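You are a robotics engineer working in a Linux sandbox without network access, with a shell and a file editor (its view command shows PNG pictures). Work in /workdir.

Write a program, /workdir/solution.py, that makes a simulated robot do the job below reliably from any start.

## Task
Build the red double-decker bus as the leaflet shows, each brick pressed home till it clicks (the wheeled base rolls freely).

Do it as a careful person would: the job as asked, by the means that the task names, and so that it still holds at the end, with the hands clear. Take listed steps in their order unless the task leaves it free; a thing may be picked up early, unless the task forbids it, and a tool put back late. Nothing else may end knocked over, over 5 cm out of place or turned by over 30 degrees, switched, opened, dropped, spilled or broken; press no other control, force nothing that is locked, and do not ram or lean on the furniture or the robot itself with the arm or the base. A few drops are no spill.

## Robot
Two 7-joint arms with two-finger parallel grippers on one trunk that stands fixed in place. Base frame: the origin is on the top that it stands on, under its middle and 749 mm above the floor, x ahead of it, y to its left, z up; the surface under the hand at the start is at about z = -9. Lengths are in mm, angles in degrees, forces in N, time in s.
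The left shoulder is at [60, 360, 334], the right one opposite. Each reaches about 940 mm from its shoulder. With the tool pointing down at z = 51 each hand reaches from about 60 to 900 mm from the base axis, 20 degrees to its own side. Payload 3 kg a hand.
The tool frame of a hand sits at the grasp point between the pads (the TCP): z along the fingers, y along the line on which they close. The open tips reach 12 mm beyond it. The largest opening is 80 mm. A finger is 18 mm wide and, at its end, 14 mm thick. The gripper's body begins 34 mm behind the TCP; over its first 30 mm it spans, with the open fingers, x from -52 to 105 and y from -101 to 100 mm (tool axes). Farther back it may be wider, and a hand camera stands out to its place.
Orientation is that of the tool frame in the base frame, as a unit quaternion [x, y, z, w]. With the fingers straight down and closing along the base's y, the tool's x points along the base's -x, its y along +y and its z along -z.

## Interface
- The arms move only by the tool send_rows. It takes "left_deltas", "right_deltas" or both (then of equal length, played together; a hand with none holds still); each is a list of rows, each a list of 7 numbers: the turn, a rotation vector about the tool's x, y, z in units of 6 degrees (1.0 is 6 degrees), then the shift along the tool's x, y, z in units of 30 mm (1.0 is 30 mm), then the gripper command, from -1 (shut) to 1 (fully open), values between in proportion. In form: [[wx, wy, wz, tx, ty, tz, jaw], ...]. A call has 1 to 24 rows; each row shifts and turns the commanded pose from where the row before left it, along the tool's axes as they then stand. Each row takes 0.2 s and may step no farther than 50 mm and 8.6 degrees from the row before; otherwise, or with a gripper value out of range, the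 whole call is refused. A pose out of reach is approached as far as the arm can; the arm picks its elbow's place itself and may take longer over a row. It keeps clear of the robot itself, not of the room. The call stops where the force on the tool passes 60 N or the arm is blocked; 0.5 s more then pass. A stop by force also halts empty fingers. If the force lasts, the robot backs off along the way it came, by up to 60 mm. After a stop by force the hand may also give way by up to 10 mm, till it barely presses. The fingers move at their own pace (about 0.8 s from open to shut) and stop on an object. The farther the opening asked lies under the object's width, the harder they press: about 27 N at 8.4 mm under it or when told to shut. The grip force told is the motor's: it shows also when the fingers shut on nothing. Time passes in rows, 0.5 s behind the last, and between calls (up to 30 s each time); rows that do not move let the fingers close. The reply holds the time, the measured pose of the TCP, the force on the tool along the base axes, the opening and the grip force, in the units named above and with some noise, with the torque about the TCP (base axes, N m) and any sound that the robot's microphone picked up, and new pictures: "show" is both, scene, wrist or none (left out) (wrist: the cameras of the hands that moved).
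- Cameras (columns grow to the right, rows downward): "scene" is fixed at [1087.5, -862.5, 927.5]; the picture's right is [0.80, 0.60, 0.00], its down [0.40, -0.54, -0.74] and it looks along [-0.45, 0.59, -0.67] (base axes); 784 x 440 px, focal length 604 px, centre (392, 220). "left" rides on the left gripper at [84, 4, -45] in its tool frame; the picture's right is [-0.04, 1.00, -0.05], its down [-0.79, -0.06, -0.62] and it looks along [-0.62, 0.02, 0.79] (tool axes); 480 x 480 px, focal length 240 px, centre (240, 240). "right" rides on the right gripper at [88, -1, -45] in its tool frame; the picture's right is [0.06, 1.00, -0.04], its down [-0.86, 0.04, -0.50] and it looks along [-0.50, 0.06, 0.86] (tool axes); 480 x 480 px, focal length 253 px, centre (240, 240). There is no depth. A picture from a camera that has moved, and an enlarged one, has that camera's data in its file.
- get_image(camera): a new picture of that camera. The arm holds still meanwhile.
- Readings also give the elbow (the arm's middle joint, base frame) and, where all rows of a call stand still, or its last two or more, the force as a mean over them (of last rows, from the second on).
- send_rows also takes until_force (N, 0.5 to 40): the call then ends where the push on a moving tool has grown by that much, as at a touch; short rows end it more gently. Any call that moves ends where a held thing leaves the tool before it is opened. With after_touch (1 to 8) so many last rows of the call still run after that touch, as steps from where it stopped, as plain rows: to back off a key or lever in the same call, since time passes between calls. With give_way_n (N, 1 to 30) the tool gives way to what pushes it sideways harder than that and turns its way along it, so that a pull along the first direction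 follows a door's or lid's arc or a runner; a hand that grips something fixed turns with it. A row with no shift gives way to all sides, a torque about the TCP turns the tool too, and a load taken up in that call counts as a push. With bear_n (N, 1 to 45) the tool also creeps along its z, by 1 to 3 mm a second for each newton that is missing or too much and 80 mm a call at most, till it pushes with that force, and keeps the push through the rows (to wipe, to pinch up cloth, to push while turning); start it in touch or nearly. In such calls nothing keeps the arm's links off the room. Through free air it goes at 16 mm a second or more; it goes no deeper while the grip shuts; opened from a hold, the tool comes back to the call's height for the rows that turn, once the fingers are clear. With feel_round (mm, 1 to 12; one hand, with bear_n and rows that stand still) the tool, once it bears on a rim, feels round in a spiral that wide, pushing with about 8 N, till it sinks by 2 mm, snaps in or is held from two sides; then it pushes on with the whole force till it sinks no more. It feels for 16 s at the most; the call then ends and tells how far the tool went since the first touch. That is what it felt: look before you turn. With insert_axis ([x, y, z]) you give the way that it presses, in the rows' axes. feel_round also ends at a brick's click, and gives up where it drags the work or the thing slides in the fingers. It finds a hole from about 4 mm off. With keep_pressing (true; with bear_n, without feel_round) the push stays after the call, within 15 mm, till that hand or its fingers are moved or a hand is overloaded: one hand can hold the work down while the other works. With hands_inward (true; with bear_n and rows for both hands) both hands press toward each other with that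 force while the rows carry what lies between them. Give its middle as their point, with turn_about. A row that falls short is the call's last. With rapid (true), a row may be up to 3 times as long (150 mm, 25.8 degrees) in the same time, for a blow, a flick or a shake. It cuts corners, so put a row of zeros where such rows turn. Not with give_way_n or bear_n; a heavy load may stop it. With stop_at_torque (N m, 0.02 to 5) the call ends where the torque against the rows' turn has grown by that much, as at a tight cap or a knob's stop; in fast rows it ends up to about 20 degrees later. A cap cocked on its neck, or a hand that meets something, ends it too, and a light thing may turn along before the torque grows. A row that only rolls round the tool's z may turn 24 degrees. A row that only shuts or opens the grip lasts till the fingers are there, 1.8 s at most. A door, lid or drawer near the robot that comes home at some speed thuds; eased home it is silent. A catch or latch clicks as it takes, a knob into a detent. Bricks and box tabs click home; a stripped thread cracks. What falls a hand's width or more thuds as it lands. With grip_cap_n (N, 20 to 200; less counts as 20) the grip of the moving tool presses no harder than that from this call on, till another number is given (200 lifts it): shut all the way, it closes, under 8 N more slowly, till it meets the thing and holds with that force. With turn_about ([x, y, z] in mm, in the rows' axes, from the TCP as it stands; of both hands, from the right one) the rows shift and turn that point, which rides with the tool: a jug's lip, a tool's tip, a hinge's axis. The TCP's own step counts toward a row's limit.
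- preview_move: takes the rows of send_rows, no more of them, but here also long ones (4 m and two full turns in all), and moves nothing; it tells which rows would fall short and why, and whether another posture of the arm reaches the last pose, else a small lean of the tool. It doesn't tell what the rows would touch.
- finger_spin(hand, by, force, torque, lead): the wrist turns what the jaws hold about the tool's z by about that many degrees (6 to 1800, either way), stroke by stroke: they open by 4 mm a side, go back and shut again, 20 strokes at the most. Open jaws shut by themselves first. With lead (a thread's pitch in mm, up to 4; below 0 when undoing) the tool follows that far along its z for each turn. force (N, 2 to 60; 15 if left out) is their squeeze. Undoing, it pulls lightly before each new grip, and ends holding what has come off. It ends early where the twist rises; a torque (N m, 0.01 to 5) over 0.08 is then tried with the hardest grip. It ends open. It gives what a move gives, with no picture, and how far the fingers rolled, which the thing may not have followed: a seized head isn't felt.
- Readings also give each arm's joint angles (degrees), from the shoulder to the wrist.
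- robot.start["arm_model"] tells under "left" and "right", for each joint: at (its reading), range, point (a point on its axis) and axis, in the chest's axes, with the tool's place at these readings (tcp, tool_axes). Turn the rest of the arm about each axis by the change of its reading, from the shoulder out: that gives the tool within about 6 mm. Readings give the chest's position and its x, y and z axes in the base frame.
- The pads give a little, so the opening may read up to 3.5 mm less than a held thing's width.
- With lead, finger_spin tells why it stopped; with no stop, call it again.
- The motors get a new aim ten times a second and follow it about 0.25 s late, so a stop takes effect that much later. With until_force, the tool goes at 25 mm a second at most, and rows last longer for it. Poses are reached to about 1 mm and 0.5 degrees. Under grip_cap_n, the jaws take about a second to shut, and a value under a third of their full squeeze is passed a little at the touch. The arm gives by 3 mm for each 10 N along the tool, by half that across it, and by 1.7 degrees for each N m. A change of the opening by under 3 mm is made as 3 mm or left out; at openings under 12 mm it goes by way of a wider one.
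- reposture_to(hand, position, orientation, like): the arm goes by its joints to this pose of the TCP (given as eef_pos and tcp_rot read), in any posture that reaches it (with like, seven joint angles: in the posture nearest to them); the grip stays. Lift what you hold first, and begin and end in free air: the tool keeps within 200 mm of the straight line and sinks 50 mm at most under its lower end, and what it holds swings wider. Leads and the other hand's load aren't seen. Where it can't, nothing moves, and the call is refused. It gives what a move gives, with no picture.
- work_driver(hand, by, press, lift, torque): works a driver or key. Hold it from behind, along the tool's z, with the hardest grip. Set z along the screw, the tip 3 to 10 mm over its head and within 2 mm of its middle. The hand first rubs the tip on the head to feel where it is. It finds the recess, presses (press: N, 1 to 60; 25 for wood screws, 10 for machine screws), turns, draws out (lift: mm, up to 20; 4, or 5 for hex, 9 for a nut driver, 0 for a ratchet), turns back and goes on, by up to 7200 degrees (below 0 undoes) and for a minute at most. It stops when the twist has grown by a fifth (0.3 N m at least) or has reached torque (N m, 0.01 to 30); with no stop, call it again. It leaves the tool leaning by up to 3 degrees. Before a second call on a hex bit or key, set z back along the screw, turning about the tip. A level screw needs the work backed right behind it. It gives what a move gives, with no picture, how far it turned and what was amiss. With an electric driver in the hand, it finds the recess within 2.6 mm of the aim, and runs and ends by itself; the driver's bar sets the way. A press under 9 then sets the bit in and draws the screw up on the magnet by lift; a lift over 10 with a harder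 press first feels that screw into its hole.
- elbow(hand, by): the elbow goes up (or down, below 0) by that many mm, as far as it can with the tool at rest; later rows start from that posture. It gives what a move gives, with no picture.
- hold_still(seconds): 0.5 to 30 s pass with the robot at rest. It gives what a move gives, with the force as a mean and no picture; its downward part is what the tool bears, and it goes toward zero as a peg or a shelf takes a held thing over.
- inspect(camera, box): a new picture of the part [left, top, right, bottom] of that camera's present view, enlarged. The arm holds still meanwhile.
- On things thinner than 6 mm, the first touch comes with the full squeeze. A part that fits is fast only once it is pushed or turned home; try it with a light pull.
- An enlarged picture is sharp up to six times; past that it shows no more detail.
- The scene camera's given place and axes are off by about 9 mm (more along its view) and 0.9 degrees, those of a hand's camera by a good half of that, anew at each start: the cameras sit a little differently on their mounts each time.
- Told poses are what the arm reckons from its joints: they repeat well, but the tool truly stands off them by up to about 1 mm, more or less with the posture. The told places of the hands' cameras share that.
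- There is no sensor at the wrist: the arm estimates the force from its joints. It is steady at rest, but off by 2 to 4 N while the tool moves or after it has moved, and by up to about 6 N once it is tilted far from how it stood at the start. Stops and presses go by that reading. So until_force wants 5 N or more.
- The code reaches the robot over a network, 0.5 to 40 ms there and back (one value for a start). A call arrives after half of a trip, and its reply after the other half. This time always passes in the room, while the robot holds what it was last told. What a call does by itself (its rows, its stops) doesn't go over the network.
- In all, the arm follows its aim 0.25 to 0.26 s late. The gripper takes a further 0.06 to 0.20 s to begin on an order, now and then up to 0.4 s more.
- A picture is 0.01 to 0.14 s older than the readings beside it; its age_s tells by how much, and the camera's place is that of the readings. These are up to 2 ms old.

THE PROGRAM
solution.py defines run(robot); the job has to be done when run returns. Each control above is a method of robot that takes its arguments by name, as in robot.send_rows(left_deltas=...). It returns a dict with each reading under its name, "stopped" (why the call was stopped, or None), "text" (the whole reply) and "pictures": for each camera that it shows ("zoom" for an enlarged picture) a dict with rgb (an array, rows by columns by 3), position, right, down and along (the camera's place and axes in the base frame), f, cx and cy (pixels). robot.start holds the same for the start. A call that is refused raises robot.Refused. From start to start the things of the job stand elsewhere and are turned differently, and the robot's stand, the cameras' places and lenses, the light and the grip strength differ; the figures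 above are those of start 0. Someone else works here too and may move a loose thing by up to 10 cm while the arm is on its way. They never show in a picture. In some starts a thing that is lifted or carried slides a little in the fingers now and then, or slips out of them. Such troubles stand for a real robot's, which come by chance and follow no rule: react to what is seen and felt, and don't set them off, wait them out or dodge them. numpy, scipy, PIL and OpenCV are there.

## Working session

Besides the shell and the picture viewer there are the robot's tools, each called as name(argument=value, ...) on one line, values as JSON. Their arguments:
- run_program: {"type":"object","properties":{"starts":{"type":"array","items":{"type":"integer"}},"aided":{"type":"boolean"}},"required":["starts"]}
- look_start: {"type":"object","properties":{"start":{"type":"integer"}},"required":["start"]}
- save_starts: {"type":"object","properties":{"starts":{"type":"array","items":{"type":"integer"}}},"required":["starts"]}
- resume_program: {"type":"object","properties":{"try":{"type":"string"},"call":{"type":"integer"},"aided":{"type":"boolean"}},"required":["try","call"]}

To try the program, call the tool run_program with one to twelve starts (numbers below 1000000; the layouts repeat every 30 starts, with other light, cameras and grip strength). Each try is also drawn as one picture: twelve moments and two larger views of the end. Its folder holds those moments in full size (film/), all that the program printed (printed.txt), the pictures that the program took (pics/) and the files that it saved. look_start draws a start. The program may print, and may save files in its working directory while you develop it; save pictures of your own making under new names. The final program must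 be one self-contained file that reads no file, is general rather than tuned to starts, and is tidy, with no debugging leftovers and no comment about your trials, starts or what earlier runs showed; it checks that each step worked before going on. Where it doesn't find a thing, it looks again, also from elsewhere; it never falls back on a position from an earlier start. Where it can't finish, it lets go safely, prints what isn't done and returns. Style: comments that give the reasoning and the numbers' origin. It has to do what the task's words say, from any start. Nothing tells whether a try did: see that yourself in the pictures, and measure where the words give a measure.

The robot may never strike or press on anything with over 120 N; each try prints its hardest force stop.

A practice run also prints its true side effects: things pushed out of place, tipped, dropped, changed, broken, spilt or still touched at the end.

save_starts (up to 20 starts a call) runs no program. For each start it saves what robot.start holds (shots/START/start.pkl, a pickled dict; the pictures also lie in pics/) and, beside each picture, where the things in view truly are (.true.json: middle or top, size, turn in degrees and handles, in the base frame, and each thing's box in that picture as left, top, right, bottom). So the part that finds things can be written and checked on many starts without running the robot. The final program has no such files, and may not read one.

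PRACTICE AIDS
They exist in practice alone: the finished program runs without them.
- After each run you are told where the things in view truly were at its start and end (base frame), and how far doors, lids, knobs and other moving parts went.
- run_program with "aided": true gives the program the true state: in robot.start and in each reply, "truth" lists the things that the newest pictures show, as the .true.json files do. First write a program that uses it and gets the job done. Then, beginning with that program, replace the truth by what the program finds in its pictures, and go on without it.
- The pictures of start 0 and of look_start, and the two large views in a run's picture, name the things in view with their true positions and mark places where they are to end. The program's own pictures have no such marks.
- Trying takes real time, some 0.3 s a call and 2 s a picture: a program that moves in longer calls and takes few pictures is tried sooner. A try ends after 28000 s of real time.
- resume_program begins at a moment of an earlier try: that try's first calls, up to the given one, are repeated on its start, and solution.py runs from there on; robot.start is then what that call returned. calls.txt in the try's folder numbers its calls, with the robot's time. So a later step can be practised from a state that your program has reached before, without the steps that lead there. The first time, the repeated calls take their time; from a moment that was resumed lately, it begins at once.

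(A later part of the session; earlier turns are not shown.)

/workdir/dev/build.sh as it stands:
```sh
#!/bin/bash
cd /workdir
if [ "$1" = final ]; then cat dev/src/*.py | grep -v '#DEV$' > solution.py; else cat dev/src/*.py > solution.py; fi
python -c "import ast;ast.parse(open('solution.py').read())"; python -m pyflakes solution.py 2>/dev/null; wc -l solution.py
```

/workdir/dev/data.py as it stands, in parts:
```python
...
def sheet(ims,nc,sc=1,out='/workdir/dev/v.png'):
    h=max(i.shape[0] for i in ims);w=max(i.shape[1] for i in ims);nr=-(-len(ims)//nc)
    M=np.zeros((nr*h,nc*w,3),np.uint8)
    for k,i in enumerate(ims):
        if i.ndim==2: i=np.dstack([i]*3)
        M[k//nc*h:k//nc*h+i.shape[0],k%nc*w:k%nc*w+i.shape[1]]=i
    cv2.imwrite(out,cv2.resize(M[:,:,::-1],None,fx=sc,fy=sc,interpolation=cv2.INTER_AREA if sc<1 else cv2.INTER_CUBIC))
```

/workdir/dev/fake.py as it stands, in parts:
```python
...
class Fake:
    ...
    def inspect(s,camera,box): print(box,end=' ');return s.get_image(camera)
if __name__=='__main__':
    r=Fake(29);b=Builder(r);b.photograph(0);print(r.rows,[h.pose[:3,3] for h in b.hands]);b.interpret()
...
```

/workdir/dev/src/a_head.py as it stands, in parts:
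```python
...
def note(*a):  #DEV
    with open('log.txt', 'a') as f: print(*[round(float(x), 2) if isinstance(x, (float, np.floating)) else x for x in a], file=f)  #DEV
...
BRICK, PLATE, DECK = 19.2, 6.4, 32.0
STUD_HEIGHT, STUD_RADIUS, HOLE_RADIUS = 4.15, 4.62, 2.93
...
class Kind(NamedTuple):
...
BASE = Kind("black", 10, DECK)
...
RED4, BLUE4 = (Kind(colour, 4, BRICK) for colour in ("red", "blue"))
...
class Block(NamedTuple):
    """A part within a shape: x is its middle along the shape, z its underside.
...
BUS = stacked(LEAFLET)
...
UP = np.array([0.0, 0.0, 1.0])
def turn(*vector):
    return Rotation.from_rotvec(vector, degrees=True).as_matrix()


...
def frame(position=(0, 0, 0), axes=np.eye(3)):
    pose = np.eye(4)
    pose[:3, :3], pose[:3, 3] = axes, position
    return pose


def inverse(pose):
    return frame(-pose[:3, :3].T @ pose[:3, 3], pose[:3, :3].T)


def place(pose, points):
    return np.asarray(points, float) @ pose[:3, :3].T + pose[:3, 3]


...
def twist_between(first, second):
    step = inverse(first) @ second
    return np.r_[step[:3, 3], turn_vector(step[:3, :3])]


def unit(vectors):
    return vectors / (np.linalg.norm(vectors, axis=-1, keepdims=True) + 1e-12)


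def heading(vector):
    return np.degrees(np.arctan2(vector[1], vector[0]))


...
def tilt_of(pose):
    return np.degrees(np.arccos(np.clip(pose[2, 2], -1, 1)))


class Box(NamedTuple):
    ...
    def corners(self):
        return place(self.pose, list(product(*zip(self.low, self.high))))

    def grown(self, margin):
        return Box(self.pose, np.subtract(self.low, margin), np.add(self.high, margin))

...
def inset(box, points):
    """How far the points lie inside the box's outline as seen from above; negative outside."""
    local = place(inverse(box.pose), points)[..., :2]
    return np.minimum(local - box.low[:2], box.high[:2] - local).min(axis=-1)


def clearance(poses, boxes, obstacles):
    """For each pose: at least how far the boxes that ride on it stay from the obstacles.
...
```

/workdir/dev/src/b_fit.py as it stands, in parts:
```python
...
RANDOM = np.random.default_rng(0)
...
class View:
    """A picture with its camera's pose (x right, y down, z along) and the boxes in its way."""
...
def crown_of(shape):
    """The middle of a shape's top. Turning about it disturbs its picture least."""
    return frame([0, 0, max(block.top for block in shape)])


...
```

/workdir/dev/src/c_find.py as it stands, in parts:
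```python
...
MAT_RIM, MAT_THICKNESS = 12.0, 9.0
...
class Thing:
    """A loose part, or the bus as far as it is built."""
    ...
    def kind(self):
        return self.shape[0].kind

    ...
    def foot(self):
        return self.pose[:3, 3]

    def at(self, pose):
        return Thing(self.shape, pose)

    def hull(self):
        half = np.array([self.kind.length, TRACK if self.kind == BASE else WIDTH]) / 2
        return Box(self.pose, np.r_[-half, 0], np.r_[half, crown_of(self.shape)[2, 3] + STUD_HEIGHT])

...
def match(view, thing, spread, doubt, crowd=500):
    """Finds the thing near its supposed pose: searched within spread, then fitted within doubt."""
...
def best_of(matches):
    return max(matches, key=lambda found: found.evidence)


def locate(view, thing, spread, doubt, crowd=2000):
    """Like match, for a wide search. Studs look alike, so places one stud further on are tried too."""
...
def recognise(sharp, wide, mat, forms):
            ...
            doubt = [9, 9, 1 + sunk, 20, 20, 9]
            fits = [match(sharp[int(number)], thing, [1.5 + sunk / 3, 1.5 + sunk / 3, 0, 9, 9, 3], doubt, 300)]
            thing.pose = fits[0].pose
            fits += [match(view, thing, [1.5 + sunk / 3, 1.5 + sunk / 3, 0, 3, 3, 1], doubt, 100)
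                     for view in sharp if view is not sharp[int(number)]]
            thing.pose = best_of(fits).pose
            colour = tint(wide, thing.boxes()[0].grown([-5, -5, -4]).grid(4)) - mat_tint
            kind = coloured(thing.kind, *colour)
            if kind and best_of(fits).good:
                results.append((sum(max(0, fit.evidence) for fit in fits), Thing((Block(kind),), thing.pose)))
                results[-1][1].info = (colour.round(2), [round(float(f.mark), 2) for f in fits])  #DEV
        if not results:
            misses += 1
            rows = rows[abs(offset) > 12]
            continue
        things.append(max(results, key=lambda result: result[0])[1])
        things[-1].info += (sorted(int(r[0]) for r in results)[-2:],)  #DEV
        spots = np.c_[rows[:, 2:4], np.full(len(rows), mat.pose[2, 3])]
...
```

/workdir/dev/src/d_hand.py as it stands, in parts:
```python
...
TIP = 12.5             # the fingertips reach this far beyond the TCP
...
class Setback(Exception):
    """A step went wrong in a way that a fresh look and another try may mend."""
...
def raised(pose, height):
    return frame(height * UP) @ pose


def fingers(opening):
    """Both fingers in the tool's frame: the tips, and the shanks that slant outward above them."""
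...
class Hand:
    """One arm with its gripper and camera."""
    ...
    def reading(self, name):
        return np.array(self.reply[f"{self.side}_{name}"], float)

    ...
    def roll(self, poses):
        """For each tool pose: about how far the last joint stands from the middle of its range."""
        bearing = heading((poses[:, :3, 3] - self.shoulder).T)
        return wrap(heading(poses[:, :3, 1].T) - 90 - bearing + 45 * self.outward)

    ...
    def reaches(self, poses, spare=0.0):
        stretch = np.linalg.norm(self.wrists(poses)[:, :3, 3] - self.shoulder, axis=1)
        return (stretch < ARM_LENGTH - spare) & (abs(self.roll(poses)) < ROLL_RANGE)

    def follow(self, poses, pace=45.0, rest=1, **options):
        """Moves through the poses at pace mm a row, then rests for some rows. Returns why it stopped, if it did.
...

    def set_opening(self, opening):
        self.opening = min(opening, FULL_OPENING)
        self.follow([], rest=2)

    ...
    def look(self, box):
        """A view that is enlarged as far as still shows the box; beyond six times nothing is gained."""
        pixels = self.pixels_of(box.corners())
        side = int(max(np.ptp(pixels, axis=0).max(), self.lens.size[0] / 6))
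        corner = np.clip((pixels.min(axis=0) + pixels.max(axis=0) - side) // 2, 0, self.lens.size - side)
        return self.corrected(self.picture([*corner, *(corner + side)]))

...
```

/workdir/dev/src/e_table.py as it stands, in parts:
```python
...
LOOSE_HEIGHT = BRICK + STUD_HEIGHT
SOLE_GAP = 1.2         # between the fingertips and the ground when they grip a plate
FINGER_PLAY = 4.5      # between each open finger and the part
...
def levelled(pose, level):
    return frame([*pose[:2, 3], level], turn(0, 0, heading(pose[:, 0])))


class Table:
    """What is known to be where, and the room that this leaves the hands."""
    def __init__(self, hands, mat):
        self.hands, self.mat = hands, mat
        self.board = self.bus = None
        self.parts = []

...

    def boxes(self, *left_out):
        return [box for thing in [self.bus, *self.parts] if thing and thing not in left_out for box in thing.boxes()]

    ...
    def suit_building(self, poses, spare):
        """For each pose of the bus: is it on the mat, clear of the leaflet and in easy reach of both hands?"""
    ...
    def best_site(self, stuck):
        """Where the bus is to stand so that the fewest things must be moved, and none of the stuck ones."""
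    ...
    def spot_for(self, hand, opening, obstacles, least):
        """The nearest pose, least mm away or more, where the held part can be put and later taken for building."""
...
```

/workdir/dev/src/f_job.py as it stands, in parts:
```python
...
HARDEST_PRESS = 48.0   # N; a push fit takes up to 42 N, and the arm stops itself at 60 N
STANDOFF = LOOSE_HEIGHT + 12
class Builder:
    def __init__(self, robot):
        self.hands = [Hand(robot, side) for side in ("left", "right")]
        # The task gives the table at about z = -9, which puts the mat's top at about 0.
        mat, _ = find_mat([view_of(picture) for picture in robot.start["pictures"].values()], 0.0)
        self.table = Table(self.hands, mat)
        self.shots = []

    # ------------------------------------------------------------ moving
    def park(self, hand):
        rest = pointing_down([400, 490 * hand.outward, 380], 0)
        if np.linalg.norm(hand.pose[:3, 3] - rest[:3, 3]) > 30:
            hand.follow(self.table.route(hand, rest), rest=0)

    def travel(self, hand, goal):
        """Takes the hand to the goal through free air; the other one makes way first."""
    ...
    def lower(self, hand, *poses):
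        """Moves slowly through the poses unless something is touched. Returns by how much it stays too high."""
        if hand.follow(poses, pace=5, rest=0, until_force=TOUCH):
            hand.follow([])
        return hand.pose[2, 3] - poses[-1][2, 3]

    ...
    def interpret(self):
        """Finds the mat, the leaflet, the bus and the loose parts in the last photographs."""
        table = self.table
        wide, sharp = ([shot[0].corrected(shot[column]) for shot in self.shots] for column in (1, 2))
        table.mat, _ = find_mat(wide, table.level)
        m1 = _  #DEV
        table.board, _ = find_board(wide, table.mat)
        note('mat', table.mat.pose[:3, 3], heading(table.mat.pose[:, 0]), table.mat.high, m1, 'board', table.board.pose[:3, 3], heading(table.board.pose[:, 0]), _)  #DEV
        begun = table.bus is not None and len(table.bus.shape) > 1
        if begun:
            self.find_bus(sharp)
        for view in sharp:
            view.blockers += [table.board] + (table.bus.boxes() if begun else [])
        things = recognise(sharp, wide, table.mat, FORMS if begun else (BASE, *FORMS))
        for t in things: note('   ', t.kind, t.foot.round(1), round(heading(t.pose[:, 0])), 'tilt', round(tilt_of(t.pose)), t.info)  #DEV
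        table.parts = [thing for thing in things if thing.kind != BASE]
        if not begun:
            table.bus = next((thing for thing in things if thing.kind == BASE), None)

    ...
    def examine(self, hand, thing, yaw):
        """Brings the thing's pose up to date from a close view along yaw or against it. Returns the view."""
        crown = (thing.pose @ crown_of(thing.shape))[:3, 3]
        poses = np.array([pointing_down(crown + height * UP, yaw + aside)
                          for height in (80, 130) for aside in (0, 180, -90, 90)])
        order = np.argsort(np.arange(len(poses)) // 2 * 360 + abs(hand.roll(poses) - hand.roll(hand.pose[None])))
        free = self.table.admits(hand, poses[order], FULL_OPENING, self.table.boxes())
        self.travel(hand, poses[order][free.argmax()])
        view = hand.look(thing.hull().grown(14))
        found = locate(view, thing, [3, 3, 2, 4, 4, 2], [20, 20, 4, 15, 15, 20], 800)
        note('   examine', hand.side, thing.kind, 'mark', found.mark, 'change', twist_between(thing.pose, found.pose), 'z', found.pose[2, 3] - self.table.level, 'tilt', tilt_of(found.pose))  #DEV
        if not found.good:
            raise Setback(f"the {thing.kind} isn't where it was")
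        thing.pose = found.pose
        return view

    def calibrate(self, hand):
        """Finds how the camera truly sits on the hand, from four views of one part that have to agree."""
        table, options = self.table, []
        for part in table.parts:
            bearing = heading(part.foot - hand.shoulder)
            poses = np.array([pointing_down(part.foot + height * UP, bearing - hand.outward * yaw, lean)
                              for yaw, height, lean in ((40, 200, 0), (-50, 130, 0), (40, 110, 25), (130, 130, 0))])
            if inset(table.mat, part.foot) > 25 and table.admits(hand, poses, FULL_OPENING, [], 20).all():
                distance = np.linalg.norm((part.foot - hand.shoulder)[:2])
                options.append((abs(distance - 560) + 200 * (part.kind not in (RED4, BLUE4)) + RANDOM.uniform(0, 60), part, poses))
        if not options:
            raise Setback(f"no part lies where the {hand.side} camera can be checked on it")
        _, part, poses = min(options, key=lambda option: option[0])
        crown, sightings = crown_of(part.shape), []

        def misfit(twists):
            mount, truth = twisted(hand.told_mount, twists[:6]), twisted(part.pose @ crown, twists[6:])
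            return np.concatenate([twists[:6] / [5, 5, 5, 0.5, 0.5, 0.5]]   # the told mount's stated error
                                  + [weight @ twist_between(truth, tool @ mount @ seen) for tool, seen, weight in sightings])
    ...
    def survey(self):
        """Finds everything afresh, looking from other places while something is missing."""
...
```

```bash
cd /workdir; for s in 1 2 29; do echo == $s; grep -E 'cal|^mat|miss|stop' runs/013_start$s/log.txt; done; tail -19 runs/013_start2/log.txt | sed 's/array//'; grep -v 'tilt [0-3] ' runs/013_start1/log.txt | tail -4; grep -v 'tilt [0-3] ' runs/013_start29/log.txt | tail -3; du -sh runs/013_start2; df -h . | tail -1
```

```text
== 1
mat [516.74   0.81   0.  ] -8.74 [169.74 349.43   0.  ] 0.68 board [324.57  48.51  -9.  ] -8.2 0.74
   cal left blue 2x4 brick 0.89 [ 0. -0. -0.  0. -0. -0.] 0.0 [519.86 -38.05   4.71]
   cal left blue 2x4 brick 0.87 [1.03 3.41 2.24 0.24 0.18 0.12] 0.68 [522.33 -40.72   4.51]
   cal left blue 2x4 brick 0.91 [ 0.65  5.16 -0.26  0.32  0.41 -0.16] 1.03 [522.34 -40.66   7.44]
   cal left blue 2x4 brick 0.92 [ 0.71  5.15 -0.56  0.29  0.38 -0.15] 1.03 [522.22 -40.71   7.66]
   cal right blue 2x4 brick 0.89 [-0. -0.  0.  0. -0. -0.] 0.0 [522.03 -36.93   1.5 ]
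   cal right blue 2x4 brick 0.93 [ 0.46 -3.59 -2.06 -0.06 -0.39 -0.24] 0.79 [522.17 -41.07   1.49]
   cal right blue 2x4 brick 0.96 [ 0.91 -0.96 -6.78 -0.1  -0.47 -0.28] 1.36 [522.27 -41.09   6.93]
   cal right blue 2x4 brick 0.94 [ 1.15 -1.07 -7.43 -0.22 -0.47 -0.22] 1.49 [522.13 -40.81   7.62]
mat [518.62   5.18   7.62] -8.35 [167.29 344.2    0.  ] 0.7 board [326.18  46.27  -1.38] -7.51 0.85
== 2
mat [528.21   3.62   0.  ] 12.56 [167.17 343.95   0.  ] 0.71 board [321.85  13.39  -9.  ] 9.05 0.94
   cal left blue 2x4 brick 0.74 [-0.  0. -0.  0.  0.  0.] 0.0 [531.45 340.76  -0.98]
   cal left blue 2x4 brick 0.69 [ 3.72 -4.83 -3.16  0.46  0.29  0.06] 0.97 [529.05 349.54  -1.56]
   cal left blue 2x4 brick 0.61 [  3.32  -0.3  -11.54   0.39   0.18   0.14] 2.41 [529.01 349.69   8.01]
   cal left blue 2x4 brick 0.69 [  2.65  -0.74 -13.03   0.06   0.18   0.12] 2.61 [529.11 348.98   9.62]
   cal right red 2x4 brick 0.85 [0. 0. 0. 0. 0. 0.] 0.0 [432.34  29.31  -1.04]
   cal right red 2x4 brick 0.87 [-0.42 -1.56 -1.23  0.26  0.29  0.23] 0.58 [430.63  26.45  -1.29]
   cal right red 2x4 brick 0.88 [-1.2   0.17 -3.21  0.35  0.45  0.44] 0.89 [430.43  26.26   1.35]
   cal right red 2x4 brick 0.87 [-1.6   0.06 -3.1   0.38  0.54  0.41] 1.09 [430.36  26.06   1.19]
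mat [524.14   8.64   1.19] 12.17 [169.69 349.34   0.  ] 0.76 board [315.66  17.11  -7.81] 8.98 0.95
== 29
mat [ 560.07 -253.06    0.  ] 11.92 [171.67 353.57   0.  ] 0.74 board [ 327.92 -257.01   -9.  ] 18.53 0.94
   cal left blue 2x4 brick 0.95 [-0.  0.  0.  0.  0.  0.] 0.0 [476.8  -27.02   5.45]
   cal left blue 2x4 brick 0.92 [-0.98  5.46  4.45  0.07 -0.09 -0.06] 1.09 [476.33 -33.89   5.34]
   cal left blue 2x4 brick 0.96 [-1.53  4.03  6.52  0.11  0.15 -0.16] 1.3 [476.44 -33.92   2.7 ]
   cal left blue 2x4 brick 0.96 [-1.9   3.92  6.13 -0.04  0.23 -0.25] 1.23 [476.48 -34.14   3.18]
   cal right red 2x4 brick 0.85 [-0. -0. -0. -0.  0.  0.] 0.0 [ 601.51 -429.07    5.73]
   cal right red 2x4 brick 0.82 [ 1.25  0.89  0.73  0.21 -0.12 -0.12] 0.42 [ 601.43 -428.49    5.44]
   cal right red 2x4 brick 0.87 [ 1.74 -0.59  2.75  0.23 -0.26 -0.11] 0.55 [ 601.52 -428.52    2.92]
   cal right red 2x4 brick 0.86 [ 1.66 -0.65  2.77  0.23 -0.26 -0.13] 0.55 [ 601.46 -428.6     2.75]
mat [ 557.74 -256.29    2.75] 11.96 [169.89 349.76   0.  ] 0.75 board [ 328.61 -260.31   -6.25] 18.41 0.94
    blue 2x4 brick [ 696.3 -176.6    1.3] 63 tilt 0 (([-0.52, -0.38]), [0.87, 0.79], [302, 685])
    red 2x4 brick [430.1  25.8   1. ] 1 tilt 0 (([0.89, 0.01]), [0.83, 0.84], [304, 669])
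    blue 2x4 brick [ 616.1 -108.4    1.3] 51 tilt 0 (([-0.49, -0.37]), [0.88, 0.81], [522, 707])
    red 2x4 brick [ 420.9 -145.6    1. ] 85 tilt 0 (([ 0.82, -0.02]), [0.84, 0.81], [379, 619])
    red 2x5 plate [635.2  94.8   0.9] 30 tilt 0 (([ 0.8 , -0.09]), [0.79, 0.76], [292, 700])
    blue 2x4 brick [478.  109.8   1.3] 164 tilt 1 (([-0.46, -0.3 ]), [0.79, 0.81], [389, 638])
    white 2x3 plate [708.3 -94.4  -0.1] 61 tilt 1 (([-0.18, -0.11]), [0.83, 0.8], [325, 496])
    yellow 2x2 brick [ 581.4 -313.2    1. ] 162 tilt 0 (([0.15, 0.72]), [0.81, 0.76], [369])
    blue 2x4 brick [437.1 320.5   1.2] 62 tilt 0 (([-0.47, -0.38]), [0.79, 0.86], [291, 450])
    red 2x2 brick [416.4 229.9   0.9] 151 tilt 1 (([ 0.72, -0.04]), [0.7, 0.85], [362])
    red 2x4 brick [ 463.5 -286.1    1.3] 172 tilt 1 (([ 0.72, -0.04]), [0.86, 0.75], [266, 618])
    red 2x4 brick [605.7 -21.    0.9] 67 tilt 1 (([ 0.75, -0.04]), [0.76, 0.77], [245, 593])
    red 2x5 plate [599.9 235.9   1. ] 75 tilt 0 (([ 0.86, -0.08]), [0.8, 0.71], [311, 620])
    black 2x2 brick [ 617.4 -186.     0.8] 114 tilt 1 (([-0.17, -0.14]), [0.67, 0.71], [287])
    black 2x2 brick [573.8  35.9   1. ] 152 tilt 1 (([-0.18, -0.14]), [0.7, 0.64], [272])
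    white 2x4 plate [ 486.3 -368.7   -0.6] 110 tilt 12 (([-0.16, -0.11]), [0.83, 0.77], [460, 594])
    black 2x10 base [574.6 338.9   0. ] 172 tilt 9 (([-0.14, -0.12]), [0.73, 0.7], [219, 921])
    white 2x3 plate [637.6 355.7   3.6] 171 tilt 7 (([-0.16, -0.12]), [0.52, 0.24], [86])
    white 2x3 plate [ 771.3 -300.3   -1.6] 53 tilt 18 (([-0.18, -0.09]), [0.79, 0.67], [195, 384])
   cal right blue 2x4 brick 0.96 [ 0.91 -0.96 -6.78 -0.1  -0.47 -0.28] 1.36 [522.27 -41.09   6.93]
   cal right blue 2x4 brick 0.94 [ 1.15 -1.07 -7.43 -0.22 -0.47 -0.22] 1.49 [522.13 -40.81   7.62]
mat [518.62   5.18   7.62] -8.35 [167.29 344.2    0.  ] 0.7 board [326.18  46.27  -1.38] -7.51 0.85
    blue 2x4 brick [728.8 331.9   5.2] 36 tilt 12 (array([-0.49, -0.43]), [0.78, 0.79], [458, 606])
   cal right red 2x4 brick 0.86 [ 1.66 -0.65  2.77  0.23 -0.26 -0.13] 0.55 [ 601.46 -428.6     2.75]
mat [ 557.74 -256.29    2.75] 11.96 [169.89 349.76   0.  ] 0.75 board [ 328.61 -260.31   -6.25] 18.41 0.94
    white 2x3 plate [ 769.4 -581.     2.5] 129 tilt 12 (array([-0.15, -0.13]), [0.74, 0.7], [258, 383])
23M	runs/013_start2
/dev/vda        252G  2.0G   80G   3% /
```

```bash
cd /workdir/dev; python - <<'E'
p='/workdir/dev/src/c_find.py';s=open(p).read()
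s=s.replace('''            if kind and best_of(fits).good:
''','''            apart = clearance(frame()[None], thing.boxes()[:1], [other.boxes()[0] for other in things])[0]
            if kind and best_of(fits).good and apart > -4:
''')
open(p,'w').write(s)
p='/workdir/dev/src/f_job.py';s=open(p).read()
s=s.replace("        for part in table.parts:\n            bearing","        for rank, part in enumerate(table.parts):\n            bearing")
s=s.replace('''                options.append((abs(distance - 560) + 200 * (part.kind not in (RED4, BLUE4)) + RANDOM.uniform(0, 60), part, poses))
''','''                cost = abs(distance - 560) / 30 + rank + 6 * (part.kind not in (RED4, BLUE4)) + RANDOM.uniform(0, 3)
                options.append((cost, part, poses))
''')
s=s.replace("inset(table.mat, part.foot) > 25","inset(table.mat, part.foot) > 35")
s=s.replace("            if not found.good:\n                raise Setback(f\"the {part.kind} isn't where it was\")\n            # The arm","            if found.mark < 0.68:\n                raise Setback(f\"the {part.kind} isn't clearly to be seen where it was\")\n            # The arm")
s+='''
    # ------------------------------------------------------------ handling
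    def pick(self, thing, plain):
        """Takes the thing up and returns the hand that holds it."""
        table = self.table
        hand, grip = table.takes(thing, plain, self.hands)[0]
        hand.opening = grip.opening
        self.examine(hand, thing, heading(-grip.pose[:, 0]))
        takes = table.takes(thing, plain, [hand])
        if not takes:
            return None
        grip = takes[0][1]
        hand.opening = grip.opening
        # A last look from just above: someone may have moved the thing in the meantime.
        hover = max(thing.hull().corners()[:, 2].max(), table.level + LOOSE_HEIGHT) + TIP + 10
        self.travel(hand, raised(grip.pose, hover - grip.pose[2, 3]))
        found = match(hand.look(thing.hull().grown(5)), thing, [1, 1, 0.5, 1, 1, 1], [5, 5, 1, 2, 2, 5], 200)
        change = twist_between(thing.pose, found.pose)
        note('   hover', hand.side, 'yaw', grip.yaw, 'open', grip.opening, 'cost', grip.cost, 'mark', found.mark, change)  #DEV
        if not found.good or abs(change[:3]).max() > 1.8 or abs(change[5]) > 3:
            raise Setback(f"the {thing.kind} isn't where it was")
        goal = frame([*(found.pose - thing.pose)[:2, 3], 0]) @ grip.pose
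        thing.pose = found.pose
        if thing.kind.height == PLATE:
            # A plate is so thin that the depth has to be felt.
            short = self.lower(hand, raised(goal, 3), raised(goal, 0), raised(goal, -2), raised(goal, -4), raised(goal, -6))
            goal[2, 3] = hand.pose[2, 3] + SOLE_GAP + max(0, -short - 3)
        else:
            short = self.lower(hand, goal)
        if short > 2:
            raise Setback(f"the fingers met something beside the {thing.kind}")
        if thing.kind.height == PLATE:
            hand.follow([goal])
        hand.set_opening(0)
        note('   shut short', short, 'z', hand.pose[2, 3] - table.level, 'err', hand.pose[:3, 3] - goal[:3, 3], hand.reading('opening'), hand.reading('grasp_force'), hand.reading('wrist_force'))  #DEV
        if not -4 < hand.reading("opening") - grip.span < 3:
            raise Setback(f"the fingers didn't close on the {thing.kind}")
        square = frame(axes=turn(0, 0, grip.yaw * (thing.kind.studs == 2)))
        hand.load = thing.at(inverse(hand.pose) @ thing.pose @ square)
        hand.load.pose[1, 3] = 0
        if thing in table.parts:
            table.parts.remove(thing)
        return hand

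    def check_load(self, hand):
        """Measures how the held thing sits in the fingers."""
        load = hand.load
        view = hand.look(load.at(hand.pose @ load.pose).hull().grown(4))
        tool = view.camera @ inverse(hand.mount)
        held = load.at(tool @ load.pose)
        # The flat pads leave it free only to slide along them and to swing about the line between them.
        closing = abs(load.pose[1, :3])
        freedom = np.r_[1 - closing, closing]
        found = match(view, held, 0.4 + freedom, 0.4 + 5 * freedom, 200)
        if found.mark < 0.7:
            found = best_of([found, locate(view, held, 0.6 + 5 * freedom, 0.6 + 15 * freedom)])
        note('   load mark', found.mark, twist_between(held.pose, found.pose), 'sd', np.sqrt(np.diag(found.covariance)))  #DEV
        if not found.good:
            raise Setback(f"the {load.kind} isn't to be seen in the fingers")
        load.pose = inverse(tool) @ found.pose

    def let_go(self, hand):
        hand.set_opening(hand.reading("opening") + 2 * FINGER_PLAY)
        hand.load = None

    def put_down(self, hand, pose):
        """Sets the held thing on the mat at the pose and returns it."""
        goal = pose @ inverse(hand.load.pose)
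        self.travel(hand, raised(goal, LOOSE_HEIGHT + 10))
        short = self.lower(hand, raised(goal, 1), raised(goal, -0.5))
        thing = hand.load.at(levelled(hand.pose @ hand.load.pose, self.table.level))
        note('   put', thing.kind, thing.foot, heading(thing.pose[:, 0]), 'short', short, hand.reading('wrist_force'))  #DEV
        self.let_go(hand)
        if short > 3:
            raise Setback(f"the {thing.kind} met something as it was put down")
        return thing

    def move_part(self, part, obstacles, least=0.0):
        note('MOVE', part.kind, part.foot, self.hands[0].reply['time'])  #DEV
        hand = self.pick(part, plain=False)
        if hand:
            self.travel(hand, raised(hand.pose, LOOSE_HEIGHT + 12))
            self.check_load(hand)
            spot = self.table.spot_for(hand, hand.reading("opening") + 2 * FINGER_PLAY, obstacles, least)
            self.table.parts.append(self.put_down(hand, spot))

    def move_bus(self, site):
        table = self.table
        note('MOVE BUS', table.bus.foot, site[:3, 3], heading(site[:, 0]))  #DEV
        hand = self.pick(table.bus, plain=False)
        if hand:
            table.carried = table.bus
            self.travel(hand, raised(hand.pose, LOOSE_HEIGHT + 12))
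            self.check_load(hand)
            sites = np.array([site, site @ frame(axes=turn(0, 0, 180))])
            tools = sites @ inverse(hand.load.pose)
            cost = abs(hand.roll(tools) - hand.roll(hand.pose[None])) + 360 * ~hand.reaches(tools)
            table.bus.pose = self.put_down(hand, sites[cost.argmin()]).pose
            table.carried = None
            self.examine(hand, table.bus, heading(table.bus.pose[:, 1]))

    def arrange(self):
        """Moves one thing so that the bus stands well and leaves room to take each part. False if nothing needs it."""
        table, bus = self.table, self.table.bus
        if self.site is None and (tilt_of(bus.pose) > 3 or not table.suit_building(bus.pose[None], 0)[0] or not self.settled):
            self.site, self.settled = table.best_site(self.stuck()), True
            note('SITE', self.site[:3, 3], heading(self.site[:, 0]), 'from', bus.foot, heading(bus.pose[:, 0]))  #DEV
            if np.allclose(self.site, bus.pose):
                self.site = None
        spare = 4.0 * (len(bus.shape) == 1)
        finished = [box.grown([2 * spare, 0, 0]) for box in Thing(BUS, bus.pose if self.site is None else self.site).boxes()]
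        awkward = [part for part in table.parts
                   if not table.takes(part, True, self.hands, table.boxes(part, bus) + [box.grown(spare) for box in finished])
                   or clearance(frame()[None], part.boxes(), finished)[0] < spare + 3]
        for part in awkward:
            if table.takes(part, False, self.hands):
                self.move_part(part, table.boxes(part) + finished)
                return True
        if self.site is not None and table.takes(bus, False, self.hands) \\
                and clearance(frame()[None], finished, table.boxes(bus))[0] > 0:
            self.move_bus(self.site)
            self.site = None
            return True
        if not awkward and self.site is None:
            return False
        # What has to move is hemmed in: clear away its nearest neighbour, or else the bus.
        hemmed = (awkward + [bus])[0]
        gaps = {part: clearance(frame()[None], part.boxes(), hemmed.boxes())[0] for part in table.parts if part is not hemmed}
        for part in sorted(gaps, key=gaps.get):
            if gaps[part] < 24 and table.takes(part, False, self.hands):
                self.move_part(part, table.boxes(part) + finished + [hemmed.hull().grown(15)])
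                return True
        if self.site is None and self.stuck():
            self.settled = False
            return True
        raise Setback(f"there is no room to take the {hemmed.kind}")

    def stuck(self):
        """The parts that can't be taken in any way until the bus is moved."""
        table = self.table
        return [part for part in table.parts if inset(table.bus.hull(), part.foot) > -110
                and not table.takes(part, False, self.hands)
                and table.takes(part, False, self.hands, table.boxes(part, table.bus))]

    # ------------------------------------------------------------ building
    def press(self, hand, floor):
        """Pushes down from just above contact until a click, the hardest press or the floor height.

        Returns whether it clicked, and leaves the hand at rest where it got to.

        The arm gives by about 0.4 mm for each newton, and as it gives, the tool also swerves
        away from the shoulder by a third of that. Each step allows for this and mends what
        is left, yielding 0.15 mm for each newton of sideways force so as not to fight the studs."""
        start, unloaded = hand.pose[:3, 3], hand.reading("wrist_force")
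        inward = unit((hand.shoulder - start) * [1, 1, 0])
        lead, clicked, force = np.zeros(3), False, np.zeros(3)
        while not clicked and force[2] < HARDEST_PRESS and hand.pose[2, 3] > floor:
            before = hand.pose
            step = 0.8 * (start - before[:3, 3] + 0.15 * force) * [1, 1, 0] + 2.4 * (0.3 * inward * (force[2] > 3) - UP)
            why = hand.follow([frame(step) @ before], rest=0)
            lead += step - (hand.pose - before)[:3, 3]
            force = hand.reading("wrist_force") - unloaded
            clicked = "click" in str(hand.reply.get("heard"))
            note('     press', (hand.pose[:3, 3] - start), 'F', force, 'lead', lead, hand.reading('wrist_torque'))  #DEV
            if why:
                return clicked
        hand.follow([frame(-lead) @ hand.pose], pace=5)
        return clicked or "click" in str(hand.reply.get("heard"))

    def seating(self, hand, block):
        """The tool pose that puts the held part in the block's place."""
        seats = [self.table.bus.pose @ frame([block.x, 0, block.z], turn(0, 0, yaw)) for yaw in (0, 180)]
        tools = np.array(seats) @ inverse(hand.load.pose)
        # With the camera over the bus's middle, more of the bus is in view.
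        outside = np.linalg.norm((tools @ hand.mount)[:, :2, 3] - self.table.bus.foot[:2], axis=1)
        return tools[(outside + abs(hand.roll(tools)) / 5 + 999 * ~hand.reaches(tools)).argmin()]

    def sight_bus(self, hand):
        """Measures the bus from where the part hangs over it. False if it has moved since it was last seen."""
        bus = self.table.bus
        pose, low, high = bus.boxes()[0]
        view = hand.look(Box(pose, np.r_[low[:2], high[2] - 2 * LOOSE_HEIGHT], high).grown(3))
        view.blockers += [hand.load.at(view.camera @ inverse(hand.mount) @ hand.load.pose).hull().grown(0.5)]
        found = match(view, bus.at(levelled(bus.pose, bus.foot[2])), [1, 1, 0.5, 0, 0, 0.5], [9, 9, 1, 0.2, 0.2, 0.5], 200)
        change = twist_between(bus.pose @ crown_of(bus.shape), found.pose @ crown_of(bus.shape))
        note('   bus mark', found.mark, change, 'sd', np.sqrt(np.diag(found.covariance)))  #DEV
        if found.good:
            bus.pose = found.pose
        return found.good and abs(change[:3]).max() < 3

    def fit(self, hand, block):
        """Sets the held part on its studs and presses it. Returns whether it clicked; the fingers are still shut."""
        bus = self.table.bus
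        for attempt in range(7):
            self.travel(hand, raised(self.seating(hand, block), STANDOFF))
            self.check_load(hand)
            if not self.sight_bus(hand):
                self.examine(hand, bus, heading(bus.pose[:, 1]))
                continue
            goal = self.seating(hand, block)
            if np.linalg.norm(twist_between(hand.pose, raised(goal, STANDOFF))) > 8:
                continue
            # The studs take a part that is up to 1 mm off. After repeated misses, feel round for them.
            goal[:2, 3] += RANDOM.uniform(-1, 1, 2) * (attempt > 1)
            # Parts lie only 0.4 mm apart, so it comes down beside its neighbour and closes up just above the studs.
            aside = frame(2.5 * bus.pose[:3, 0] * (bus.shape[-1].z == block.z))
            if self.lower(hand, aside @ raised(goal, STANDOFF - 5), aside @ raised(goal, STUD_HEIGHT + 6.5)) > 1.5:
                continue
            for height in (3.8, 1.2):
                hand.follow([raised(goal, STUD_HEIGHT + height)])
                note('     stage', twist_between(goal, hand.pose))  #DEV
            clicked = self.press(hand, goal[2, 3] - 2.5)
            note('   pressed', attempt, 'click', clicked, twist_between(goal, hand.pose), hand.reading('wrist_force'))  #DEV
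            if clicked or hand.pose[2, 3] < goal[2, 3] + 2:
                return clicked
        raise Setback(f"the {block.kind} won't go onto its studs")

    def add(self, block):
        """Builds one part into the bus."""
        table, bus = self.table, self.table.bus
        part = min((part for part in table.parts if part.kind == block.kind),
                   key=lambda part: -inset(bus.hull(), part.foot))
        note('ADD', len(bus.shape), part.kind, part.foot, max(h.reply['time'] for h in self.hands), 'cpu', time.process_time())  #DEV
        hand = self.pick(part, plain=True)
        if hand is None:
            return
        clicked = self.fit(hand, block)
        self.let_go(hand)
        bus.shape += (block,)
        view = self.examine(hand, bus, heading(bus.pose[:, 1]))
        seat = bus.pose @ frame([block.x, 0, block.z])
        found = match(view, part.at(seat), [1, 1, 2, 2, 2, 1], [9, 9, 9, 9, 9, 9], 300)
        view.blockers.append(part.at(seat).hull())
        rest = match(view, Thing(bus.shape[:-1], bus.pose), [1, 1, 1, 0, 0, 0.5], [9, 9, 3, 1, 1, 3], 200)
        note('   CHECK', clicked, found.mark, rest.mark, twist_between(rest.pose @ frame([block.x, 0, block.z]), found.pose))  #DEV
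        if not clicked:
            raise RuntimeError('no click')
'''
s=s.replace("        self.shots = []\n\n    # ---","        self.shots = []\n        self.site, self.settled = None, False\n\n    # ---",1)
open(p,'w').write(s)
p='/workdir/dev/src/e_table.py';s=open(p).read()
s=s.replace("self.board = self.bus = None","self.board = self.bus = self.carried = None")
s=s.replace("if thing and thing not in left_out for box","if thing not in (None, self.carried, *left_out) for box")
open(p,'w').write(s)
E
cat > src/g_run.py <<'E'


def run(robot):
    builder = Builder(robot)
    for attempt in range(3):
        try:
            builder.survey()
            for _ in range(60):
                if len(builder.table.bus.shape) == len(BUS):
                    break
                if not builder.arrange():
                    builder.add(BUS[len(builder.table.bus.shape)])
            print('ok', attempt, len(builder.table.bus.shape))
            break
        except Setback as setback:
            print(setback); note('SETBACK', setback)
            if any(h.opening == 0 for h in builder.hands): return
    for hand in builder.hands: builder.park(hand)
E
cat > plan.py <<'E'
from fake import *
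import sys
def rebuild(path):
    n=int(path.split('start')[1].split('/')[0]);d=pickle.load(open(path,'rb'))
    b=Builder.__new__(Builder);r=Fake(n);b.hands=[Hand(r,s) for s in('left','right')]
    b.table=t=Table(b.hands,Box(*d['mat']));t.board=Box(*d['board']);b.site,b.settled=None,False
    mk=lambda x:Thing(tuple(Block(Kind(*k),a,z) for k,a,z in x[0]),x[1])
    t.bus=d['bus'] and mk(d['bus']);t.parts=[mk(x) for x in d['parts']]
    t.parts=[p for p in t.parts if not t.bus or clearance(frame()[None],p.boxes(),t.bus.boxes()[:1])[0]>-4]
    for h,m in zip(b.hands,d['mounts']): h.mount=m
    b.views=[[View(cv2.imdecode(v[0],1),*v[1:4],[Box(*x) for x in v[4]]) for v in s] for s in d['views']]
    return b
COL=dict(red=(220,0,0),blue=(90,160,255),black=(0,0,0),white=(255,255,255),yellow=(255,200,0))
def draw(t,marks=()):
    im=np.full((560,900,3),170,np.uint8);o=np.array([260,t.mat.pose[1,3]-450])
    def poly(b,c): cv2.fillConvexPoly(im,cv2.convexHull((b.corners()[:,:2]-o)[:,::-1].astype(np.int32)),c)
    poly(t.mat,(150,120,90));poly(t.board,(220,220,220))
    for p in t.parts+[t.bus]:
        for b in p.boxes(): poly(b,COL[p.kind.colour])
    for a,b in marks: cv2.arrowedLine(im,tuple((a[:2]-o)[::-1].astype(int)),tuple((b[:2]-o)[::-1].astype(int)),(0,255,0),2)
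    return im
def sim(path):
    b=rebuild(path);t=b.table;im0=draw(t);marks=[];out=[]
    def pick(thing,plain):
        hand,grip=t.takes(thing,plain,b.hands)[0];hand.opening=grip.opening
        b.travel(hand,grip.pose);hand.reply[hand.side+'_opening']=hand.robot.r[hand.side+'_opening']=grip.span
        hand.load=thing.at(inverse(hand.pose)@thing.pose@frame(axes=turn(0,0,grip.yaw*(thing.kind.studs==2))))
        if thing in t.parts: t.parts.remove(thing)
        out.append(f'{thing.kind}(t{tilt_of(thing.pose):.0f} y{grip.yaw} c{grip.cost:.1f})');marks.append([thing.foot.copy()]);return hand
    b.pick=pick;b.check_load=lambda h:None;b.examine=lambda *a:None
    pd=b.put_down
    def put(h,p): x=pd(h,p);marks[-1].append(x.foot);return x
    b.put_down=put;t0=time.time()
    try:
        for k in range(20):
            t1=time.time()
            if not b.arrange(): break
    except Setback as e: out.append('SETBACK '+str(e))
    print(path.split('/')[-2],len(out),round(time.time()-t0,1),round(time.time()-t1,1),out)
    return im0,draw(t,[m for m in marks if len(m)==2])
if __name__=='__main__':
    ims=[]
    for p in sys.argv[1:]: ims+=sim(p)
    sheet(ims,2 if len(ims)<8 else 4,.7 if len(ims)<8 else .5)
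E
python plan.py ../runs/013*/survey1.pkl
```

```text
013_start1 2 1.9 0.2 ['blue 2x4 brick(t12 y270 c-7.2)', 'black 2x10 base(t0 y180 c-7.2)']
013_start2 7 5.3 0.2 ['red 2x4 brick(t0 y90 c-7.2)', 'blue 2x4 brick(t1 y90 c-7.2)', 'blue 2x4 brick(t0 y270 c-7.2)', 'red 2x2 brick(t1 y180 c-7.1)', 'white 2x4 plate(t12 y0 c-7.2)', 'white 2x3 plate(t18 y270 c-7.2)', 'black 2x10 base(t9 y180 c-7.2)']
013_start29 5 3.5 0.2 ['red 2x4 brick(t0 y0 c-7.2)', 'blue 2x4 brick(t0 y90 c-7.2)', 'red 2x5 plate(t0 y180 c-0.9)', 'white 2x3 plate(t12 y270 c-7.2)', 'black 2x10 base(t0 y0 c-7.2)']
```

View /workdir/dev/v.png

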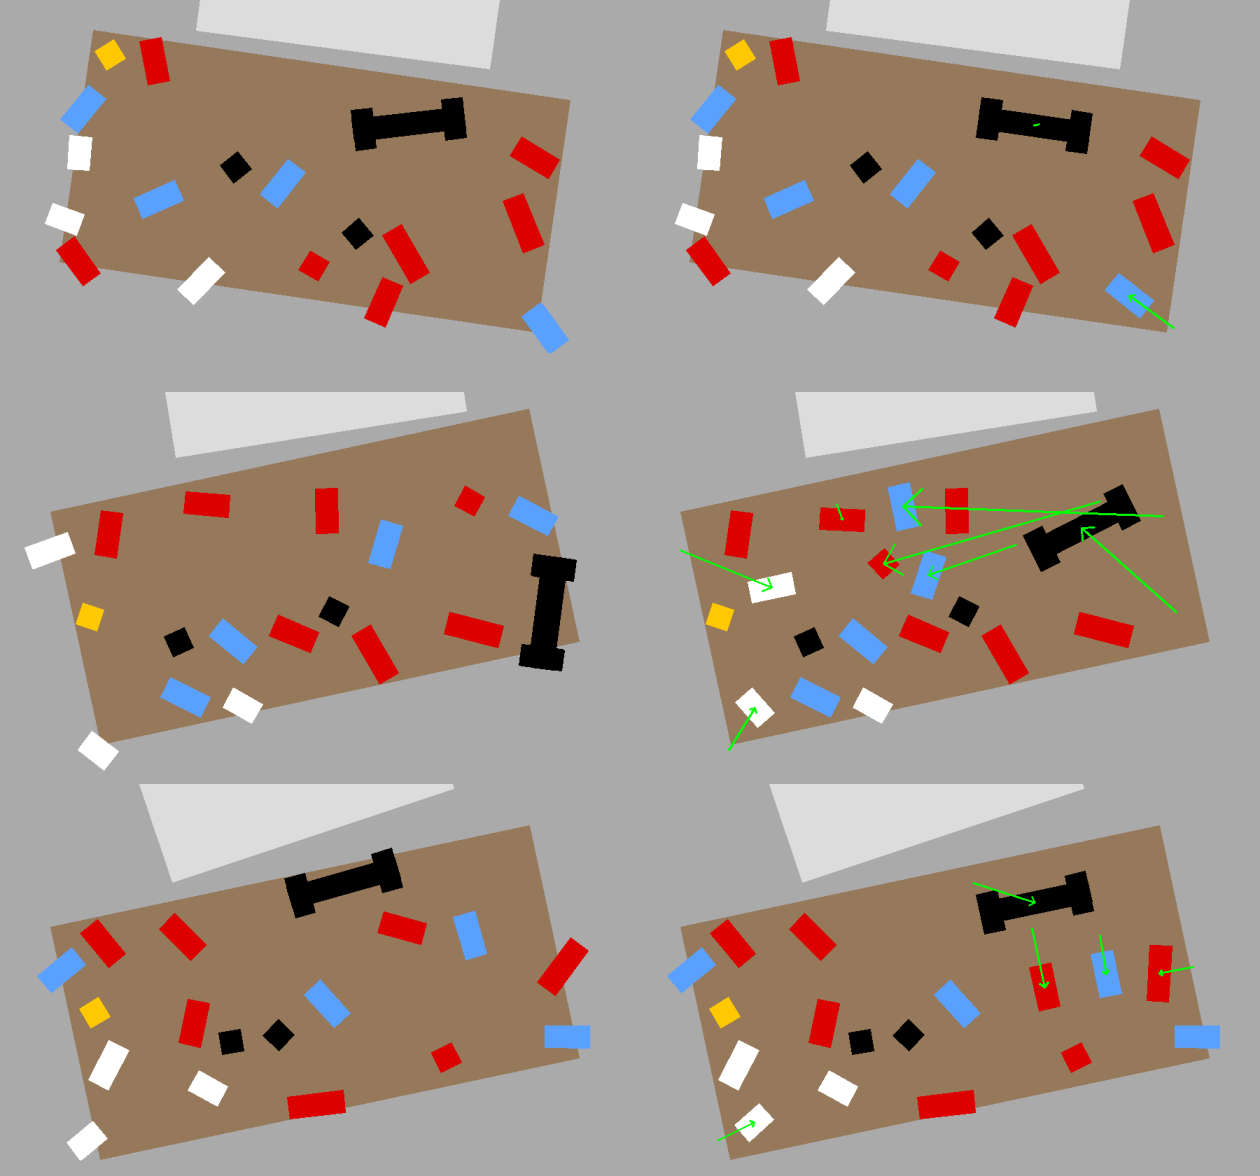

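```bash
cd /workdir/dev; python - <<'E'
p='/workdir/dev/src/e_table.py';s=open(p).read()
s=s.replace('''    def boxes(self, *left_out):''','''    def settled(self, pose):
        """The pose, laid exactly flat on the mat or the table if it nearly lies so."""
        for level in (self.level, self.level - MAT_THICKNESS):
            if tilt_of(pose) < 4 and abs(pose[2, 3] - level) < MAT_THICKNESS / 2:
                return levelled(pose, level)
        return pose

    def boxes(self, *left_out):''')
open(p,'w').write(s)
p='/workdir/dev/src/f_job.py';s=open(p).read()
s=s.replace("table.parts = [thing for thing in things if thing.kind != BASE]","table.parts = [thing.at(table.settled(thing.pose)) for thing in things if thing.kind != BASE]")
s=s.replace('''        self.examine(hand, thing, heading(-grip.pose[:, 0]))
''','''        self.examine(hand, thing, heading(-grip.pose[:, 0]))
        if thing is not table.bus:
            thing.pose = table.settled(thing.pose)
''')
s=s.replace("abs(change[:3]).max() > 1.8 or","abs(change[:3]).max() > 2.5 or")
open(p,'w').write(s)
E
./build.sh
```

```text
1455 solution.py
```

run_program(starts=[1,29])

```text
start 1: the program ran to its end; ended at 293 s after 194 calls; force stops 0; side effects: none; picture: runs/014_start1/film.png
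truly, at the start (base frame, mm): black wheeled base middle [437.0, 139.0, 26.0], turned -83.0 degrees; red two-by-four brick middle [485.0, 319.0, 20.0], turned 59.0 degrees; red two-by-four brick middle [348.0, -224.0, 20.0], turned 11.0 degrees; yellow two-by-two brick middle [339.0, -288.0, 20.0], turned -59.0 degrees; black two-by-two brick middle [594.0, 66.0, 20.0], turned -140.0 degrees; light blue two-by-four brick middle [729.0, 334.0, 17.0], turned 36.0 degrees; light blue two-by-four brick middle [416.0, -326.0, 20.0], turned -39.0 degrees; white two-by-three building plate middle [573.0, -352.0, 13.0], turned 70.0 degrees; white two-by-four building plate middle [662.0, -156.0, 13.0], turned 136.0 degrees; white two-by-three building plate middle [479.0, -331.0, 13.0], turned -4.0 degrees; red two-by-four brick middle [634.0, -332.0, 20.0], turned -144.0 degrees; red two-by-four brick middle [691.0, 102.0, 20.0], turned -23.0 degrees; black two-by-two brick middle [499.0, -108.0, 20.0], turned 38.0 degrees; light blue two-by-four brick middle [522.0, -41.0, 20.0], turned 142.0 degrees; red two-by-two brick middle [640.0, 5.0, 20.0], turned 59.0 degrees; light blue two-by-four brick middle [545.0, -218.0, 20.0], turned 114.0 degrees
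truly, at the end (base frame, mm): black wheeled base middle [438.0, 137.0, 26.0], turned -83.0 degrees; red two-by-four brick middle [485.0, 319.0, 20.0], turned 59.0 degrees; red two-by-four brick middle [348.0, -224.0, 20.0], turned 11.0 degrees; yellow two-by-two brick middle [339.0, -288.0, 20.0], turned -59.0 degrees; black two-by-two brick middle [594.0, 66.0, 20.0], turned -140.0 degrees; light blue two-by-four brick middle [441.0, 138.0, 56.0], turned 10.0 degrees; light blue two-by-four brick middle [416.0, -326.0, 20.0], turned -39.0 degrees; white two-by-three building plate middle [573.0, -352.0, 13.0], turned 70.0 degrees; white two-by-four building plate middle [662.0, -156.0, 13.0], turned 136.0 degrees; white two-by-three building plate middle [479.0, -331.0, 13.0], turned -4.0 degrees; red two-by-four brick middle [634.0, -332.0, 20.0], turned -144.0 degrees; red two-by-four brick middle [691.0, 102.0, 20.0], turned -23.0 degrees; black two-by-two brick middle [499.0, -108.0, 20.0], turned 38.0 degrees; light blue two-by-four brick middle [522.0, -41.0, 20.0], turned 142.0 degrees; red two-by-two brick middle [640.0, 5.0, 20.0], turned 59.0 degrees; light blue two-by-four brick middle [545.0, -218.0, 20.0], turned 114.0 degrees
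the black 2x10 base isn't where it was
not to be seen: black 2x10 base
not to be seen: blue 2x4 brick

start 29: the program ran to its end; ended at 259 s after 193 calls; force stops 0; side effects: none; picture: runs/014_start29/film.png
truly, at the start (base frame, mm): black wheeled base middle [401.0, -215.0, 21.0], turned 106.0 degrees; red two-by-four brick middle [486.0, -557.0, 14.0], turned 39.0 degrees; red two-by-four brick middle [466.0, -131.0, 14.0], turned 74.0 degrees; yellow two-by-two brick middle [586.0, -570.0, 14.0], turned -149.0 degrees; black two-by-two brick middle [617.0, -308.0, 14.0], turned -44.0 degrees; light blue two-by-four brick middle [477.0, -33.0, 14.0], turned 16.0 degrees; light blue two-by-four brick middle [525.0, -617.0, 14.0], turned -51.0 degrees; white two-by-three building plate middle [769.0, -583.0, 5.0], turned 129.0 degrees; white two-by-four building plate middle [661.0, -551.0, 8.0], turned 152.0 degrees; white two-by-three building plate middle [694.0, -409.0, 8.0], turned 61.0 degrees; red two-by-four brick middle [601.0, -429.0, 14.0], turned 168.0 degrees; red two-by-four brick middle [478.0, -444.0, 14.0], turned -135.0 degrees; black two-by-two brick middle [627.0, -375.0, 14.0], turned -170.0 degrees; light blue two-by-four brick middle [621.0, 104.0, 14.0], turned -91.0 degrees; red two-by-two brick middle [650.0, -69.0, 14.0], turned 27.0 degrees; light blue two-by-four brick middle [573.0, -239.0, 14.0], turned 42.0 degrees
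truly, at the end (base frame, mm): black wheeled base middle [401.0, -215.0, 21.0], turned 106.0 degrees; red two-by-four brick middle [486.0, -557.0, 14.0], turned 39.0 degrees; red two-by-four brick middle [550.0, -114.0, 14.0], turned 12.0 degrees; yellow two-by-two brick middle [586.0, -570.0, 14.0], turned -149.0 degrees; black two-by-two brick middle [617.0, -308.0, 14.0], turned -44.0 degrees; light blue two-by-four brick middle [770.0, -587.0, 21.0], turned -142.0 degrees; light blue two-by-four brick middle [525.0, -617.0, 14.0], turned -51.0 degrees; white two-by-three building plate middle [769.0, -583.0, 5.0], turned 129.0 degrees; white two-by-four building plate middle [661.0, -551.0, 8.0], turned 152.0 degrees; white two-by-three building plate middle [694.0, -409.0, 8.0], turned 61.0 degrees; red two-by-four brick middle [601.0, -429.0, 14.0], turned 168.0 degrees; red two-by-four brick middle [478.0, -444.0, 14.0], turned -135.0 degrees; black two-by-two brick middle [627.0, -375.0, 14.0], turned -170.0 degrees; light blue two-by-four brick middle [621.0, 104.0, 14.0], turned -91.0 degrees; red two-by-two brick middle [650.0, -69.0, 14.0], turned 27.0 degrees; light blue two-by-four brick middle [573.0, -239.0, 14.0], turned 42.0 degrees
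the white 2x3 plate isn't where it was
not to be seen: white 2x3 plate
not to be seen: white 2x3 plate
```

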